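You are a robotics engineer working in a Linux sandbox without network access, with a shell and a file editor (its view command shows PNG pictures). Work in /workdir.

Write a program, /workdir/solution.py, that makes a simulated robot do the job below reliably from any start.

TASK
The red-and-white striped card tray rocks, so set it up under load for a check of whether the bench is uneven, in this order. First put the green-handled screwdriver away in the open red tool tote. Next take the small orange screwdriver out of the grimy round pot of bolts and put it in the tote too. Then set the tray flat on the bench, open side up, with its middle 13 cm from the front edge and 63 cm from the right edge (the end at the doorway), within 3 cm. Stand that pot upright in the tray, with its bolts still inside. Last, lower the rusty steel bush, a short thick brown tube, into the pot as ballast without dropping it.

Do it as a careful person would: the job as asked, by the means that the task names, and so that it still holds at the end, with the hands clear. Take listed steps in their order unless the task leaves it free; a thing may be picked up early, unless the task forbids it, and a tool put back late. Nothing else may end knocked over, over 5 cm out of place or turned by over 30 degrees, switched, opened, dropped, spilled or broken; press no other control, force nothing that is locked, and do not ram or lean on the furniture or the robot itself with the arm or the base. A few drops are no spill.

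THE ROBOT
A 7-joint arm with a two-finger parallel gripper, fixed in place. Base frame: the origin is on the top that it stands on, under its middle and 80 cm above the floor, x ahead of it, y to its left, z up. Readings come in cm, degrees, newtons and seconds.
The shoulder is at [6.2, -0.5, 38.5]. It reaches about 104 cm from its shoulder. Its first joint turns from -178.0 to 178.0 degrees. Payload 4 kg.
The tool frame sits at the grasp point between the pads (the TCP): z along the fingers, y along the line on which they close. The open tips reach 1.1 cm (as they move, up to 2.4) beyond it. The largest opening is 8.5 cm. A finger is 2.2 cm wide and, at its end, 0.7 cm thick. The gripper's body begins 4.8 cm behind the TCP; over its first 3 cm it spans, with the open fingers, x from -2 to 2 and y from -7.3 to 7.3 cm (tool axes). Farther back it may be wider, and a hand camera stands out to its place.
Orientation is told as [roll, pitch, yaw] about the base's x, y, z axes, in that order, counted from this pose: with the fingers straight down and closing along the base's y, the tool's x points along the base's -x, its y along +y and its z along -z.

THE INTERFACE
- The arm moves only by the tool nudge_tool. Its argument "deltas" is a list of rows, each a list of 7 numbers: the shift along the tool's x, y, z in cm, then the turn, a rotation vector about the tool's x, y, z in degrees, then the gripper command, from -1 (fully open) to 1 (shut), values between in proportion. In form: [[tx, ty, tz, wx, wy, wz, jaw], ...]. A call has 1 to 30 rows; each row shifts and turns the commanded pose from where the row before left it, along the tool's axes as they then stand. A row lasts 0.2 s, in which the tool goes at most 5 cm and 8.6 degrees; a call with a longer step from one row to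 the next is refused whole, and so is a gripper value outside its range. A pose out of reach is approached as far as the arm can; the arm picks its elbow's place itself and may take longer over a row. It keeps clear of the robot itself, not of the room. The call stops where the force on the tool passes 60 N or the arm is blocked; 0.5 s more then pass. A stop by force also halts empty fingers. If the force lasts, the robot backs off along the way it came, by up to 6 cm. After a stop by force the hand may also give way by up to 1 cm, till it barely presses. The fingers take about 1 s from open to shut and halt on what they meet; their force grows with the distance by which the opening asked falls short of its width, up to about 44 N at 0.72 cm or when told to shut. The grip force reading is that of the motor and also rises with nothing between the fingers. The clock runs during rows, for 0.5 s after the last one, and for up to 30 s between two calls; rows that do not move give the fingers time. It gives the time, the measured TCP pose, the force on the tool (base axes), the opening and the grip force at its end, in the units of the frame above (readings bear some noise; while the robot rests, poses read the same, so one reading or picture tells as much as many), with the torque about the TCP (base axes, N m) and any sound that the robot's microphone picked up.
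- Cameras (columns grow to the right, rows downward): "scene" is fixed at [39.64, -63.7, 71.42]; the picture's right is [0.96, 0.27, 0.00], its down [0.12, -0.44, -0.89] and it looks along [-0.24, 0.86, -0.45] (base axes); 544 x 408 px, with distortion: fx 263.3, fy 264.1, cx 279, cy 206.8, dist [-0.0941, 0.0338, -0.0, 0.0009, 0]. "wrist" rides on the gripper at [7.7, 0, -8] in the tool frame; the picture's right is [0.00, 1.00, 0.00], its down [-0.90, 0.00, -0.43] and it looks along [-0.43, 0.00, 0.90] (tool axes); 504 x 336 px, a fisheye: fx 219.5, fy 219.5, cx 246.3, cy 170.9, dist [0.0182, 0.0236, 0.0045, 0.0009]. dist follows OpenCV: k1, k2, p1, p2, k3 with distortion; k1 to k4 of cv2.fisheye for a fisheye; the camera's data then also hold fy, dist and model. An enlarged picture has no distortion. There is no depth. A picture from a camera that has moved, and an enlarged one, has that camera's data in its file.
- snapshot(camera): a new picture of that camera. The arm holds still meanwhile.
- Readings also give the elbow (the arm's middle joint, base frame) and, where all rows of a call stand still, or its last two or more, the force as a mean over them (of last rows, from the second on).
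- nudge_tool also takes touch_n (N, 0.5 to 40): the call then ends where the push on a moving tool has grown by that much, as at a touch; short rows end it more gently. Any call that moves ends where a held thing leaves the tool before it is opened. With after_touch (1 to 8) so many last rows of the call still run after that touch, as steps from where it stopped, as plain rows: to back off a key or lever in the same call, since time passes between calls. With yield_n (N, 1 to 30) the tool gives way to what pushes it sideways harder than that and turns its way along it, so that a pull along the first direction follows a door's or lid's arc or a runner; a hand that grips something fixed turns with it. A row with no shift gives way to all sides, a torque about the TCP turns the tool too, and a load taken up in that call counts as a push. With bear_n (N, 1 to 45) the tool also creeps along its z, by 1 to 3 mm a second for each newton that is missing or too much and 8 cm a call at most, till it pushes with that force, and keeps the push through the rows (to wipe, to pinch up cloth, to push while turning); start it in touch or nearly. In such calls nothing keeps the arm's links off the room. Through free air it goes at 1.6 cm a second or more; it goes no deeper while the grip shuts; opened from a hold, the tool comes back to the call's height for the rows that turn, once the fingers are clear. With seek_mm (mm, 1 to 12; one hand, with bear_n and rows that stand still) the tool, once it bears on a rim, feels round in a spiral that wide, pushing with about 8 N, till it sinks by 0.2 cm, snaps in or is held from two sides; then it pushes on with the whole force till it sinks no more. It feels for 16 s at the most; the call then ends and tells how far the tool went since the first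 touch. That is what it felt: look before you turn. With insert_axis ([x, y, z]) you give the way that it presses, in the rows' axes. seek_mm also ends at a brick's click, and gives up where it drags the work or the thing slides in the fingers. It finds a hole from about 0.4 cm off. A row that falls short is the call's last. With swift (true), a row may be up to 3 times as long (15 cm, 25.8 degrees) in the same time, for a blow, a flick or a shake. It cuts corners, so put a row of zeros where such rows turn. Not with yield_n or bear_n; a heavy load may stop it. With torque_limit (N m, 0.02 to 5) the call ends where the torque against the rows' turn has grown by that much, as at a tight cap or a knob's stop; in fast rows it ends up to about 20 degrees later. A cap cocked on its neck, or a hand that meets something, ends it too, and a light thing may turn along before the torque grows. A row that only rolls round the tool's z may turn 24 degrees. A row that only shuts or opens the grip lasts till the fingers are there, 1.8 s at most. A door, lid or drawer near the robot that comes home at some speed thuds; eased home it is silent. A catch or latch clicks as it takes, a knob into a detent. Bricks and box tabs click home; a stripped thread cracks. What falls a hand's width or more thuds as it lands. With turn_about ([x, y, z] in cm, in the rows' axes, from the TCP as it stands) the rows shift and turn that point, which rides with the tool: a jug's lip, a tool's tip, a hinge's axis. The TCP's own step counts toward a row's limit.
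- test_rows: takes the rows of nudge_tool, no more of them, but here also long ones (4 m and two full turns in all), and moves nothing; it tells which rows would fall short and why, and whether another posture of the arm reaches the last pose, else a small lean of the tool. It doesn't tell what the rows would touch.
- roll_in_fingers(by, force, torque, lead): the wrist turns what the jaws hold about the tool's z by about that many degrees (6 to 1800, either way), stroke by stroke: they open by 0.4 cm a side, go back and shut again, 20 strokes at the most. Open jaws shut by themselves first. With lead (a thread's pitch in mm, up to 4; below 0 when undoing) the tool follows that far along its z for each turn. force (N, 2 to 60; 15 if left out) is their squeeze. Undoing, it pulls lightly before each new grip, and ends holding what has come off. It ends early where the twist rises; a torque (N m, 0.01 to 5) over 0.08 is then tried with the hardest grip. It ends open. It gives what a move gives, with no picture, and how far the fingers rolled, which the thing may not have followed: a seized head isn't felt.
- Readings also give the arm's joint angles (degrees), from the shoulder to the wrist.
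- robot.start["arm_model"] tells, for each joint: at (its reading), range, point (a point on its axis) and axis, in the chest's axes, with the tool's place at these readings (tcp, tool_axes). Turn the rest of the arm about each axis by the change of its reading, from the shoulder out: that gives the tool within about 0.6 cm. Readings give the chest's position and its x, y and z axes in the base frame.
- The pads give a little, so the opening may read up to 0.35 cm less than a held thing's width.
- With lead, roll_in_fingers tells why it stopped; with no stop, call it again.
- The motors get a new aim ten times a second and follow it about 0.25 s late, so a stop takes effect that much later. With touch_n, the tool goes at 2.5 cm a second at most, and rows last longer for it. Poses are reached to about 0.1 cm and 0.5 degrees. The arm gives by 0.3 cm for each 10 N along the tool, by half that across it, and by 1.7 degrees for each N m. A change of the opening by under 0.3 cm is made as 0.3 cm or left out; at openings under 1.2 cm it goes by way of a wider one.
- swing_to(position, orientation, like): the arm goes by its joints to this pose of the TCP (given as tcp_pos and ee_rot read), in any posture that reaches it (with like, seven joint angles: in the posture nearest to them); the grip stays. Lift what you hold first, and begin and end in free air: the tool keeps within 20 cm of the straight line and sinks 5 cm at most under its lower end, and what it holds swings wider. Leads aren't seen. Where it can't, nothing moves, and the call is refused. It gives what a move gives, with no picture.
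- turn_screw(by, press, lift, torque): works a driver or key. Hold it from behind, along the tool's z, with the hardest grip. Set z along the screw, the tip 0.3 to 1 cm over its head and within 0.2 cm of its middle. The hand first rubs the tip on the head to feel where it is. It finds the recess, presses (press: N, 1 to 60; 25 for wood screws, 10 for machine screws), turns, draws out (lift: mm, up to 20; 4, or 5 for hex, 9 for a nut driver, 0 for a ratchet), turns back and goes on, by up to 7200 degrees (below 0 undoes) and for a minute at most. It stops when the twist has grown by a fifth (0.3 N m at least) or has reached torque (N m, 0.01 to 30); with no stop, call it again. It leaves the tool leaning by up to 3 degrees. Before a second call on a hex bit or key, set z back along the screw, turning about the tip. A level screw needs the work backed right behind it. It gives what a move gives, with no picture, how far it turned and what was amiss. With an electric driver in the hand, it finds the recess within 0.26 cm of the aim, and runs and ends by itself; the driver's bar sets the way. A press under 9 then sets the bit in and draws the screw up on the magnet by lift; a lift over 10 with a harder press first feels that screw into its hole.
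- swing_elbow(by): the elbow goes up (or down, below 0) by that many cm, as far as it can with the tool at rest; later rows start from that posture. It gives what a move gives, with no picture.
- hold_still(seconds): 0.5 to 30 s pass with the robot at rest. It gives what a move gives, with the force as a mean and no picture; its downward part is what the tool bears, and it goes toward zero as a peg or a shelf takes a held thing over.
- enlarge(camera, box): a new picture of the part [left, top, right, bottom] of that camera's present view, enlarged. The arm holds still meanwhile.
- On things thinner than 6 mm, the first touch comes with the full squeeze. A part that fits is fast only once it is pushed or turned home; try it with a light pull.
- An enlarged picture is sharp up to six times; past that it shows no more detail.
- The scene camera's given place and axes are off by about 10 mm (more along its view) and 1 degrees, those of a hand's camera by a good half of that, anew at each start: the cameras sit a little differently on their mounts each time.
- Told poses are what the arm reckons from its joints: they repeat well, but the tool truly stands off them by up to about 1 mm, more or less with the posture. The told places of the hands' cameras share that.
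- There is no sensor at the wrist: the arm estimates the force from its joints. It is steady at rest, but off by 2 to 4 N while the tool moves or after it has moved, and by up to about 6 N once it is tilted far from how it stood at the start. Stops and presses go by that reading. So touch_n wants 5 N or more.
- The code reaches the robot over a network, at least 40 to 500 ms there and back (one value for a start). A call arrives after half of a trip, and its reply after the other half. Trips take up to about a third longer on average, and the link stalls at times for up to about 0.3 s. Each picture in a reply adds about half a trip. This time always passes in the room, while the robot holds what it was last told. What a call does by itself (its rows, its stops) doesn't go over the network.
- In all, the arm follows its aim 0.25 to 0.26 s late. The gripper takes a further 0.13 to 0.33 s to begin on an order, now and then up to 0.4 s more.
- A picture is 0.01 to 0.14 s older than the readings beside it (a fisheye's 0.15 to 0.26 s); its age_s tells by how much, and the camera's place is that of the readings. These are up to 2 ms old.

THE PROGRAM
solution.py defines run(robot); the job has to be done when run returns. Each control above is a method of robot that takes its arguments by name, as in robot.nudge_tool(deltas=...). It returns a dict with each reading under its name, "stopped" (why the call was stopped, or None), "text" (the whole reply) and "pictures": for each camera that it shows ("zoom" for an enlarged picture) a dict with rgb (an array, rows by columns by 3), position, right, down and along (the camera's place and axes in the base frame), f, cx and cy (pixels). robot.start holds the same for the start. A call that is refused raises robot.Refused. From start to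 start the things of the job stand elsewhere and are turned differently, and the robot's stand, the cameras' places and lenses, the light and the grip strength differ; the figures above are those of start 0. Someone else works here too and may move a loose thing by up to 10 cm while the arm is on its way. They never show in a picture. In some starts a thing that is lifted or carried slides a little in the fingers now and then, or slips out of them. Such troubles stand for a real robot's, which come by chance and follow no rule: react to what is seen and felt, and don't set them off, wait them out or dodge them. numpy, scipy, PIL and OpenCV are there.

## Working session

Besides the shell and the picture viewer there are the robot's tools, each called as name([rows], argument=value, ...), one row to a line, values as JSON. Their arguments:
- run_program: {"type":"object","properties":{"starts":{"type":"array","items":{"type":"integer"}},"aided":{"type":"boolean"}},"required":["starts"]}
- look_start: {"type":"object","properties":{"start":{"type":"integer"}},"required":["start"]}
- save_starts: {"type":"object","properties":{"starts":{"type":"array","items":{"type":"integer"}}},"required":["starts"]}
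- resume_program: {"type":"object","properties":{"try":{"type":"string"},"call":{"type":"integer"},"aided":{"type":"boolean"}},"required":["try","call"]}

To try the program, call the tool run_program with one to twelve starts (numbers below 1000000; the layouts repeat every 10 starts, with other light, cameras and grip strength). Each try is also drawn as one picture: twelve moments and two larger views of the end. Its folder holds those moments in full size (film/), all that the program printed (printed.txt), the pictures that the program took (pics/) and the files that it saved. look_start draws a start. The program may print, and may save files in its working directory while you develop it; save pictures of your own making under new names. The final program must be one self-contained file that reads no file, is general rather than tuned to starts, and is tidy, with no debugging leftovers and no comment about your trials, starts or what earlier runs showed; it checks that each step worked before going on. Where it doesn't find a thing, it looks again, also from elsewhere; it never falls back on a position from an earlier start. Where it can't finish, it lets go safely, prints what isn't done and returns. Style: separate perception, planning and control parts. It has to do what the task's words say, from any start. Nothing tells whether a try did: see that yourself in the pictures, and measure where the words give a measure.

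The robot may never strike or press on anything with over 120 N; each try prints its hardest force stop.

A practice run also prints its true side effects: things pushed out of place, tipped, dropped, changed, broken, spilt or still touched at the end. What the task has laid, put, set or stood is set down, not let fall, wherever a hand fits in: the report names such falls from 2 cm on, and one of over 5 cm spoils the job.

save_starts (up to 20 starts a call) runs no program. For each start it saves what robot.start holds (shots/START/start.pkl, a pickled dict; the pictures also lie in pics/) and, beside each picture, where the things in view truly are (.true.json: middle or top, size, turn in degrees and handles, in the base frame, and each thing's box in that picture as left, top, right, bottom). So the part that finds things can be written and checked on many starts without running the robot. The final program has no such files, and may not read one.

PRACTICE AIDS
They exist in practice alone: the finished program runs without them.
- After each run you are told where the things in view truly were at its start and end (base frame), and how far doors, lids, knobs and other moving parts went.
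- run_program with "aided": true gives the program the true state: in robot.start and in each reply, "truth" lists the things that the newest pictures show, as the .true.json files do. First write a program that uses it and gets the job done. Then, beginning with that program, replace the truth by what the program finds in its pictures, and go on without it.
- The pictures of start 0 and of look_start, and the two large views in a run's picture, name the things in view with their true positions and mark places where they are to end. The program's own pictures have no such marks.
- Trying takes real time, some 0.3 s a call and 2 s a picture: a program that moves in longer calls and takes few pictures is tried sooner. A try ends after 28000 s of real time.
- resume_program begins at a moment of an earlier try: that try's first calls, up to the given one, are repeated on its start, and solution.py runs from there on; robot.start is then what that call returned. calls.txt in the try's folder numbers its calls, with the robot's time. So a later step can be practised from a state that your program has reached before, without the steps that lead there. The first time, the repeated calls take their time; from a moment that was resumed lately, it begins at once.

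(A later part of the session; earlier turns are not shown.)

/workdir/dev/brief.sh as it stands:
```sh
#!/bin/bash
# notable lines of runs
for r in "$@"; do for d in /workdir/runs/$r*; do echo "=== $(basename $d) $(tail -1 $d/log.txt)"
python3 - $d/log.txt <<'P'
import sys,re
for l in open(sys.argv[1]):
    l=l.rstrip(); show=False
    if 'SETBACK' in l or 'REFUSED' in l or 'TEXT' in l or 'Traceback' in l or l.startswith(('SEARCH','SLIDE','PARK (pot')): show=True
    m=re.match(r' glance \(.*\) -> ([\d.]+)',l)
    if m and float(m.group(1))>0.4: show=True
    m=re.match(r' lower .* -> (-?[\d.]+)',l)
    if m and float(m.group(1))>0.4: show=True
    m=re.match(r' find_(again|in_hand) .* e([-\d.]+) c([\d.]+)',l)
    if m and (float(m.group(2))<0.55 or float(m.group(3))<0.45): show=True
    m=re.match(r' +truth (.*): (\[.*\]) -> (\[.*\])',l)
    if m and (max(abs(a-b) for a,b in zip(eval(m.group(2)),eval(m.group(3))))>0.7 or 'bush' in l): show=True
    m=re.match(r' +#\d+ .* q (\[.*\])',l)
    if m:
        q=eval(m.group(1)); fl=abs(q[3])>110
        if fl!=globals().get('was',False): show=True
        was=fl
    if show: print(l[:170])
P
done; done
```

run_program(starts=[7,121,32,14,15,23,25,241], aided=true)

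```text
start 7: the program ran to its end; ended at 549 s after 306 calls; force stops 0; side effects: none; picture: runs/013_start7/film.png
truly, at the start (base frame, cm): green screwdriver middle [16.2, 23.8, 2.5], turned 135.0 degrees; open red tool tote middle [61.5, 62.9, 9.0], turned 45.0 degrees; small orange screwdriver middle [45.4, 38.2, 3.1], turned 60.0 degrees; striped card tray middle [23.3, 16.8, 1.1], turned 135.0 degrees; bench front strip top [32.5, 33.9, 0.0], turned 45.0 degrees; grimy bolt pot middle [45.3, 38.2, 3.3], turned 45.0 degrees; striped card tray top [23.3, 16.8, 0.2], turned 135.0 degrees; rusty steel bush middle [32.0, 34.9, 3.3], turned 87.0 degrees
truly, at the end (base frame, cm): green screwdriver middle [60.5, 61.9, 1.5], turned 106.0 degrees; open red tool tote middle [61.5, 62.9, 9.0], turned 45.0 degrees; small orange screwdriver middle [54.1, 57.4, 0.9], turned 63.0 degrees; striped card tray middle [32.2, 33.7, 1.0], turned 135.0 degrees; bench front strip top [32.5, 33.9, 0.0], turned 45.0 degrees; grimy bolt pot middle [32.2, 33.4, 3.7], turned 46.0 degrees; striped card tray top [32.2, 33.7, 0.2], turned 135.0 degrees; rusty steel bush middle [34.0, 33.9, 4.6], turned 88.0 degrees; dark bolt middle [31.1, 32.3, 1.5], turned 50.0 degrees; dark bolt middle [31.0, 34.7, 1.5], turned 43.0 degrees; dark bolt middle [32.5, 31.0, 1.5], turned 48.0 degrees; thread tape spool middle [31.5, 59.0, 1.3], turned 55.0 degrees; floral cloth middle [0.3, 45.3, 0.4], its own corners [[-1.2, 17.6, 0.1], [26.9, 48.1, 0.1], [2.6, 72.3, 0.1], [-26.3, 41.2, 0.1]], 84% lying open; black knurled idle screw middle [30.0, 66.3, 11.2], turned -57.0 degrees; black-lidded gas reducer middle [23.7, 70.7, 5.8], turned -57.0 degrees; teal solenoid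 coil middle [39.4, 67.0, 2.5], turned 10.0 degrees
The job is done.

start 121: the program ran to its end; ended at 517 s after 259 calls; force stops 0; side effects: none; picture: runs/013_start121/film.png
truly, at the start (base frame, cm): green screwdriver middle [42.4, 9.4, 2.5], turned 90.0 degrees; open red tool tote middle [88.0, 1.0, 9.0], turned 0.0 degrees; small orange screwdriver middle [59.1, -5.0, 3.1], turned 15.0 degrees; striped card tray middle [42.4, -0.6, 1.1], turned 90.0 degrees; bench front strip top [47.0, 1.0, 0.0], turned 0.0 degrees; grimy bolt pot middle [59.0, -5.0, 3.3], turned 0.0 degrees; striped card tray top [42.4, -0.6, 0.2], turned 90.0 degrees; rusty steel bush middle [61.0, 5.5, 3.3], turned 165.0 degrees
truly, at the end (base frame, cm): green screwdriver middle [86.1, 1.2, 1.5], turned 63.0 degrees; open red tool tote middle [88.0, 1.0, 9.0], turned 0.0 degrees; striped card tray middle [47.2, 1.0, 1.0], turned 90.0 degrees; bench front strip top [47.0, 1.0, 0.0], turned 0.0 degrees; grimy bolt pot middle [47.5, 1.1, 3.7], turned 3.0 degrees; striped card tray top [47.2, 1.0, 0.2], turned 90.0 degrees; rusty steel bush middle [48.9, 0.2, 4.5], turned 116.0 degrees; dark bolt middle [47.5, 2.8, 1.5], turned 1.0 degrees; dark bolt middle [46.0, 1.0, 1.5], turned 7.0 degrees; dark bolt middle [46.0, -0.8, 1.5], turned 6.0 degrees; thread tape spool middle [64.0, 19.5, 1.3], turned 10.0 degrees; floral cloth middle [32.2, 31.8, 0.4], its own corners [[11.6, 13.4, 0.1], [53.0, 14.9, 0.1], [53.0, 49.3, 0.1], [10.6, 47.7, 0.1]], 84% lying open; black knurled idle screw middle [68.0, 25.7, 11.2], turned -102.0 degrees; black-lidded gas reducer middle [66.7, 33.3, 5.8], turned -102.0 degrees; teal solenoid coil middle [75.2, 19.5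, 2.5], turned -35.0 degrees
The job is done.

start 32: the program ran to its end; ended at 517 s after 275 calls; force stops 0; side effects: none; picture: runs/013_start32/film.png
truly, at the start (base frame, cm): green screwdriver middle [14.3, 25.7, 2.5], turned 135.0 degrees; open red tool tote middle [61.5, 62.9, 9.0], turned 45.0 degrees; small orange screwdriver middle [45.4, 38.2, 3.1], turned 60.0 degrees; striped card tray middle [21.4, 18.6, 1.1], turned 135.0 degrees; bench front strip top [32.5, 33.9, 0.0], turned 45.0 degrees; grimy bolt pot middle [45.3, 38.2, 3.3], turned 45.0 degrees; striped card tray top [21.4, 18.6, 0.2], turned 135.0 degrees; rusty steel bush middle [31.7, 47.5, 3.3], turned -135.0 degrees; floral cloth middle [0.3, 45.3, 0.4], its own corners [[-1.2, 17.6, 0.1], [26.9, 48.1, 0.1], [2.6, 72.3, 0.1], [-26.3, 41.2, 0.1]], 84% lying open
truly, at the end (base frame, cm): green screwdriver middle [60.4, 62.2, 1.5], turned 106.0 degrees; open red tool tote middle [61.5, 62.9, 9.0], turned 45.0 degrees; striped card tray middle [32.2, 33.7, 1.0], turned 135.0 degrees; bench front strip top [32.5, 33.9, 0.0], turned 45.0 degrees; grimy bolt pot middle [32.2, 33.4, 3.7], turned 45.0 degrees; striped card tray top [32.2, 33.7, 0.2], turned 135.0 degrees; rusty steel bush middle [34.0, 34.0, 4.5], turned -130.0 degrees; dark bolt middle [31.1, 32.2, 1.5], turned 49.0 degrees; dark bolt middle [31.1, 34.7, 1.5], turned 42.0 degrees; dark bolt middle [32.5, 31.0, 1.5], turned 47.0 degrees; thread tape spool middle [31.5, 59.0, 1.3], turned 55.0 degrees; floral cloth middle [0.3, 45.3, 0.4], its own corners [[-1.2, 17.6, 0.1], [26.9, 48.1, 0.1], [2.6, 72.3, 0.1], [-26.3, 41.2, 0.1]], 84% lying open; black knurled idle screw middle [30.0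, 66.3, 11.2], turned -57.0 degrees; black-lidded gas reducer middle [23.7, 70.7, 5.8], turned -57.0 degrees; teal solenoid coil middle [39.4, 67.0, 2.5], turned 10.0 degrees
The job is done.

start 14: the program ran to its end; ended at 621 s after 322 calls; force stops 0; side effects: none; picture: runs/013_start14/film.png
truly, at the start (base frame, cm): green screwdriver middle [14.8, 31.9, 2.5], turned 135.0 degrees; open red tool tote middle [61.5, 62.9, 9.0], turned 45.0 degrees; small orange screwdriver middle [45.4, 38.2, 3.1], turned 60.0 degrees; striped card tray middle [21.9, 24.8, 1.1], turned 135.0 degrees; bench front strip top [32.5, 33.9, 0.0], turned 45.0 degrees; grimy bolt pot middle [45.3, 38.2, 3.3], turned 45.0 degrees; striped card tray top [21.9, 24.8, 0.2], turned 135.0 degrees; rusty steel bush middle [31.9, 33.7, 3.3], turned 164.0 degrees
truly, at the end (base frame, cm): green screwdriver middle [60.6, 61.9, 1.5], turned 108.0 degrees; open red tool tote middle [61.5, 62.9, 9.0], turned 45.0 degrees; striped card tray middle [32.1, 33.6, 1.0], turned 135.0 degrees; bench front strip top [32.5, 33.9, 0.0], turned 45.0 degrees; grimy bolt pot middle [32.2, 33.3, 3.7], turned 45.0 degrees; striped card tray top [32.1, 33.6, 0.2], turned 135.0 degrees; rusty steel bush middle [34.0, 33.8, 4.6], turned -179.0 degrees; dark bolt middle [31.0, 31.9, 1.5], turned 44.0 degrees; dark bolt middle [31.0, 34.5, 1.5], turned 42.0 degrees; dark bolt middle [32.9, 30.8, 1.6], turned 46.0 degrees; thread tape spool middle [31.5, 59.0, 1.3], turned 55.0 degrees; floral cloth middle [0.3, 45.3, 0.4], its own corners [[-1.2, 17.6, 0.1], [26.9, 48.1, 0.1], [2.6, 72.3, 0.1], [-26.3, 41.2, 0.1]], 84% lying open; black knurled idle screw middle [30.0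, 66.3, 11.2], turned -57.0 degrees; black-lidded gas reducer middle [23.7, 70.7, 5.8], turned -57.0 degrees; teal solenoid coil middle [39.4, 67.0, 2.5], turned 10.0 degrees
The job is done.

start 15: the program ran to its end; ended at 519 s after 310 calls; force stops 0; side effects: none; picture: runs/013_start15/film.png
truly, at the start (base frame, cm): green screwdriver middle [33.2, 7.9, 2.5], turned 90.0 degrees; open red tool tote middle [93.2, -1.0, 9.0], turned 172.0 degrees; small orange screwdriver middle [59.1, -5.0, 3.1], turned 15.0 degrees; striped card tray middle [33.2, -2.1, 1.1], turned 90.0 degrees; bench front strip top [47.0, 1.0, 0.0], turned 0.0 degrees; grimy bolt pot middle [59.0, -5.0, 3.3], turned 0.0 degrees; striped card tray top [33.2, -2.1, 0.2], turned 90.0 degrees; rusty steel bush middle [44.6, 8.8, 3.3], turned 115.0 degrees; dark bolt middle [57.5, -5.0, 1.2], turned 4.0 degrees; dark bolt middle [57.9, -6.8, 1.2], turned 0.0 degrees
truly, at the end (base frame, cm): green screwdriver middle [91.2, -0.8, 1.5], turned 55.0 degrees; open red tool tote middle [93.2, -1.0, 9.0], turned 172.0 degrees; small orange screwdriver middle [84.6, 1.0, 0.9], turned 13.0 degrees; striped card tray middle [47.5, 0.8, 1.0], turned 90.0 degrees; bench front strip top [47.0, 1.0, 0.0], turned 0.0 degrees; grimy bolt pot middle [47.8, 0.8, 3.7], turned -1.0 degrees; striped card tray top [47.5, 0.8, 0.2], turned 90.0 degrees; rusty steel bush middle [49.3, 0.1, 4.5], turned 125.0 degrees; dark bolt middle [47.9, 2.8, 1.5], turned -7.0 degrees; dark bolt middle [46.0, 0.7, 1.5], turned 5.0 degrees; dark bolt middle [46.3, -1.1, 1.6], turned 0.0 degrees; thread tape spool middle [64.0, 19.5, 1.3], turned 10.0 degrees; floral cloth middle [32.2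, 31.8, 0.4], its own corners [[11.6, 13.4, 0.1], [53.0, 14.9, 0.1], [53.0, 49.3, 0.1], [10.6, 47.7, 0.1]], 84% lying open; black knurled idle screw middle [68.0, 25.7, 11.2], turned -102.0 degrees; black-lidded gas reducer middle [66.7, 33.3, 5.8], turned -102.0 degrees; teal solenoid coil middle [75.2, 19.5, 2.5], turned -35.0 degrees
The job is done.

start 23: the program ran to its end; ended at 593 s after 329 calls; force stops 0; side effects: none; picture: runs/013_start23/film.png
truly, at the start (base frame, cm): green screwdriver middle [29.9, 5.8, 2.5], turned 90.0 degrees; open red tool tote middle [88.0, 1.0, 9.0], turned 0.0 degrees; small orange screwdriver middle [59.1, -5.0, 3.1], turned 15.0 degrees; striped card tray middle [29.9, -4.2, 1.1], turned 90.0 degrees; bench front strip top [47.0, 1.0, 0.0], turned 0.0 degrees; grimy bolt pot middle [59.0, -5.0, 3.3], turned 0.0 degrees; striped card tray top [29.9, -4.2, 0.2], turned 90.0 degrees; rusty steel bush middle [43.6, -3.7, 3.3], turned 136.0 degrees; dark bolt middle [57.9, -6.8, 1.2], turned 0.0 degrees
truly, at the end (base frame, cm): green screwdriver middle [85.5, 0.9, 1.5], turned 63.0 degrees; open red tool tote middle [88.0, 1.0, 9.0], turned 0.0 degrees; striped card tray middle [47.2, 1.1, 1.0], turned 89.0 degrees; bench front strip top [47.0, 1.0, 0.0], turned 0.0 degrees; grimy bolt pot middle [47.4, 1.2, 3.7], turned 2.0 degrees; striped card tray top [47.2, 1.1, 0.2], turned 89.0 degrees; rusty steel bush middle [48.8, 0.3, 4.6], turned 133.0 degrees; dark bolt middle [47.6, 2.9, 1.5], turned 0.0 degrees; dark bolt middle [46.0, 1.2, 1.5], turned 5.0 degrees; dark bolt middle [45.8, -0.7, 1.5], turned 3.0 degrees; thread tape spool middle [64.0, 19.5, 1.3], turned 10.0 degrees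; floral cloth middle [32.2, 31.8, 0.4], its own corners [[11.6, 13.4, 0.1], [53.0, 14.9, 0.1], [53.0, 49.3, 0.1], [10.6, 47.7, 0.1]], 84% lying open; black knurled idle screw middle [68.0, 25.7, 11.2], turned -102.0 degrees; black-lidded gas reducer middle [66.7, 33.3, 5.8], turned -102.0 degrees; teal solenoid coil middle [75.2, 19.5, 2.5], turned -35.0 degrees
Setback: the card tray has been moved
The job is done.

start 25: the program ran to its end; ended at 497 s after 303 calls; force stops 0; side effects: none; picture: runs/013_start25/film.png
truly, at the start (base frame, cm): green screwdriver middle [33.2, 7.9, 2.5], turned 90.0 degrees; open red tool tote middle [93.2, -1.0, 9.0], turned 172.0 degrees; small orange screwdriver middle [59.1, -5.0, 3.1], turned 15.0 degrees; striped card tray middle [33.2, -2.1, 1.1], turned 90.0 degrees; bench front strip top [47.0, 1.0, 0.0], turned 0.0 degrees; grimy bolt pot middle [59.0, -5.0, 3.3], turned 0.0 degrees; striped card tray top [33.2, -2.1, 0.2], turned 90.0 degrees; rusty steel bush middle [44.6, 8.8, 3.3], turned 115.0 degrees; dark bolt middle [57.9, -6.8, 1.2], turned 0.0 degrees; thread tape spool middle [64.0, 19.5, 1.3], turned 10.0 degrees
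truly, at the end (base frame, cm): green screwdriver middle [91.4, -0.8, 1.5], turned 55.0 degrees; open red tool tote middle [93.2, -1.0, 9.0], turned 172.0 degrees; small orange screwdriver middle [85.6, 2.8, 0.9], turned 11.0 degrees; striped card tray middle [46.6, 1.4, 1.0], turned 90.0 degrees; grimy bolt pot middle [46.5, 1.2, 3.7], turned 2.0 degrees; striped card tray top [46.6, 1.4, 0.2], turned 90.0 degrees; rusty steel bush middle [48.1, 0.6, 4.5], turned 128.0 degrees; dark bolt middle [46.4, 3.0, 1.5], turned -1.0 degrees; dark bolt middle [44.7, 1.1, 1.5], turned 4.0 degrees; dark bolt middle [45.0, -0.6, 1.5], turned 3.0 degrees; thread tape spool middle [64.0, 19.5, 1.3], turned 10.0 degrees; floral cloth middle [32.2, 31.8, 0.4], its own corners [[11.6, 13.4, 0.1], [53.0, 14.9, 0.1], [53.0, 49.3, 0.1], [10.6, 47.7, 0.1]], 84% lying open; black knurled idle screw middle [68.0, 25.7, 11.2], turned -102.0 degrees; black-lidded gas reducer middle [66.7, 33.3, 5.8], turned -102.0 degrees; teal solenoid coil middle [75.2, 19.5, 2.5], turned -35.0 degrees
The job is done.

start 241: the program ran to its end; ended at 454 s after 257 calls; force stops 0; side effects: none; picture: runs/013_start241/film.png
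truly, at the start (base frame, cm): green screwdriver middle [42.4, 9.4, 2.5], turned 90.0 degrees; open red tool tote middle [88.0, 1.0, 9.0], turned 0.0 degrees; small orange screwdriver middle [59.1, -5.0, 3.1], turned 15.0 degrees; striped card tray middle [42.4, -0.6, 1.1], turned 90.0 degrees; bench front strip top [47.0, 1.0, 0.0], turned 0.0 degrees; grimy bolt pot middle [59.0, -5.0, 3.3], turned 0.0 degrees; striped card tray top [42.4, -0.6, 0.2], turned 90.0 degrees; rusty steel bush middle [61.0, 5.5, 3.3], turned 165.0 degrees; black knurled idle screw middle [68.0, 25.7, 11.2], turned -102.0 degrees; black-lidded gas reducer middle [66.7, 33.3, 5.8], turned -102.0 degrees; thread tape spool middle [64.0, 19.5, 1.3], turned 10.0 degrees
truly, at the end (base frame, cm): green screwdriver middle [86.0, 1.1, 1.5], turned 62.0 degrees; open red tool tote middle [88.0, 1.0, 9.0], turned 0.0 degrees; striped card tray middle [46.9, 1.3, 1.0], turned 90.0 degrees; bench front strip top [47.0, 1.0, 0.0], turned 0.0 degrees; grimy bolt pot middle [47.1, 1.3, 3.7], turned 7.0 degrees; striped card tray top [46.9, 1.3, 0.2], turned 90.0 degrees; rusty steel bush middle [48.9, 0.8, 4.5], turned 106.0 degrees; dark bolt middle [47.0, 3.3, 1.5], turned 4.0 degrees; dark bolt middle [45.2, 0.9, 1.5], turned 11.0 degrees; dark bolt middle [46.1, -0.7, 1.5], turned 9.0 degrees; thread tape spool middle [64.0, 19.5, 1.3], turned 10.0 degrees; floral cloth middle [32.2, 31.8, 0.4], its own corners [[11.6, 13.4, 0.1], [53.0, 14.9, 0.1], [53.0, 49.3, 0.1], [10.6, 47.7, 0.1]], 84% lying open; black knurled idle screw middle [68.0, 25.7, 11.2], turned -102.0 degrees; black-lidded gas reducer middle [66.7, 33.3, 5.8], turned -102.0 degrees; teal solenoid coil middle [75.2, 19.5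, 2.5], turned -35.0 degrees
The job is done.
```

```bash
cd /workdir && ls && dev/brief.sh 013 | head -100 && wc -l src/*.py
```

```text
__pycache__
dev
pics
runs
shots
solution.py
src
start0
view
=== 013_start121 real 877 cpu 38
 find_again orange screwdriver v[14] [ 57.71  -3.31   4.67 -51.02 122.57   0.  ] e0.53 c0.62 s1.00 ERR [-0.02 -0.01  0.17] tyaw 15.0 ttilt 58/123 0.1s
 lower (F([48.7   0.48  4.25] z[0. 0. 1.])) -> 0.80 0.0s
      truth rusty steel bush: [48.7, 0.4, 5.0] -> [48.9, 0.2, 4.5] yaw 116.0 tilt 19
=== 013_start14 real 1103 cpu 48
 find_again green screwdriver v[9] [ 18.35  28.18   2.22 135.14  86.52   0.  ] e0.54 c1.00 s1.00 ERR [-0.3   0.12  0.05] tyaw 135.0 ttilt 4/87 0.1s
 find_again orange screwdriver v[15] [ 42.96  38.37   4.59  -6.19 122.98   0.  ] e0.52 c0.63 s1.00 ERR [-0.27 -0.06  0.08] tyaw 60.0 ttilt 58/123 0.1s
 lower (F([33.48 33.57  4.25] z[0. 0. 1.])) -> 0.74 0.0s
      truth rusty steel bush: [33.4, 33.7, 5.0] -> [34.0, 33.7, 4.6] yaw -179.0 tilt 18
=== 013_start15 real 999 cpu 48
 find_again green screwdriver v[8] [33.32  2.83  2.29 89.95 84.99  0.  ] e0.47 c1.00 s1.00 ERR [0.12 0.35 0.27] tyaw 90.0 ttilt 4/85 0.1s
 find_again orange screwdriver v[14] [ 57.94  -3.48   4.12 -52.15 120.3    0.  ] e0.54 c0.88 s1.00 ERR [ 0.21 -0.25 -0.3 ] tyaw 15.0 ttilt 58/120 0.1s
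 glance (orange screwdriver) -> 0.50 0.1s
 glance (tool tote) -> 0.54 0.4s
      truth small orange screwdriver: [84.9, 1.1, 1.6] -> [84.6, 1.0, 0.9] yaw 13.0 tilt 88
      truth striped card tray: [33.2, -2.1, 1.1] -> [32.5, -2.1, 1.1] yaw 90.0 tilt 0
 lower (F([48.11  0.6   0.4 ] z[0. 0. 1.])) -> 0.59 0.0s
      truth grimy bolt pot: [47.8, 0.7, 4.8] -> [47.8, 0.8, 3.7] yaw -2.0 tilt 0
 lower (F([49.02  0.08  4.08] z[0. 0. 1.])) -> 0.80 0.0s
      truth rusty steel bush: [49.0, 0.1, 5.0] -> [49.3, 0.0, 4.5] yaw 125.0 tilt 19
=== 013_start23 real 1082 cpu 51
 find_again green screwdriver v[8] [29.82  0.92  2.05 89.86 85.12  0.  ] e0.51 c1.00 s1.00 ERR [-0.07  0.55  0.01] tyaw 90.0 ttilt 4/85 0.2s
 find_again orange screwdriver v[14] [ 57.75  -3.32   4.64 -51.02 122.9    0.  ] e0.51 c0.70 s1.00 ERR [ 0.03 -0.02  0.13] tyaw 15.0 ttilt 58/123 0.1s
      truth striped card tray: [29.9, -4.2, 1.1] -> [36.0, -1.5, 1.0] yaw 92.0 tilt 0
 glance (card tray) -> 7.00 0.3s
!! SETBACK in take_hold: the card tray has been moved
 lower (F([48.5   0.48  4.25] z[0. 0. 1.])) -> 0.85 0.0s
      truth rusty steel bush: [48.5, 0.5, 5.0] -> [48.8, 0.3, 4.6] yaw 133.0 tilt 18
=== 013_start241 real 867 cpu 37
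 find_again orange screwdriver v[14] [ 57.66  -3.49   4.5  -51.81 121.4    0.  ] e0.44 c0.62 s1.00 ERR [-0.07 -0.23  0.05] tyaw 15.0 ttilt 58/121 0.1s
 lower (F([48.41  1.    4.17] z[0. 0. 1.])) -> 0.81 0.0s
      truth rusty steel bush: [48.6, 1.0, 5.0] -> [48.9, 0.8, 4.5] yaw 106.0 tilt 17
=== 013_start25 real 911 cpu 42
 find_again green screwdriver v[8] [33.34  2.85  2.17 90.05 85.6   0.  ] e0.51 c0.98 s1.00 ERR [0.13 0.38 0.09] tyaw 90.0 ttilt 4/86 0.1s
 lower (F([47.79  0.59  4.11] z[0. 0. 1.])) -> 0.87 0.0s
      truth rusty steel bush: [47.7, 0.6, 5.0] -> [48.0, 0.5, 4.5] yaw 128.0 tilt 19
=== 013_start32 real 908 cpu 38
 find_again orange screwdriver v[15] [ 43.11  38.53   4.66  -6.15 123.02   0.  ] e0.54 c0.78 s1.00 ERR [-0.13  0.09  0.15] tyaw 60.0 ttilt 58/123 0.1s
 lower (F([33.57 33.84  4.28] z[0. 0. 1.])) -> 0.86 0.0s
      truth rusty steel bush: [33.7, 33.9, 5.0] -> [34.0, 34.0, 4.5] yaw -130.0 tilt 17
=== 013_start7 real 952 cpu 45
 find_again orange screwdriver v[15] [ 43.11  38.34   4.59  -6.23 122.6    0.  ] e0.53 c0.76 s1.00 ERR [-0.11 -0.09  0.09] tyaw 60.0 ttilt 58/123 0.1s
 lower (F([33.47 33.68  4.26] z[0. 0. 1.])) -> 0.93 0.0s
      truth rusty steel bush: [33.6, 33.8, 5.1] -> [34.0, 33.9, 4.6] yaw 88.0 tilt 17
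  425 src/1_geometry.py
  520 src/2_perception.py
  324 src/3_planning.py
  103 src/4_control.py
  449 src/5_job.py
 1821 total
```

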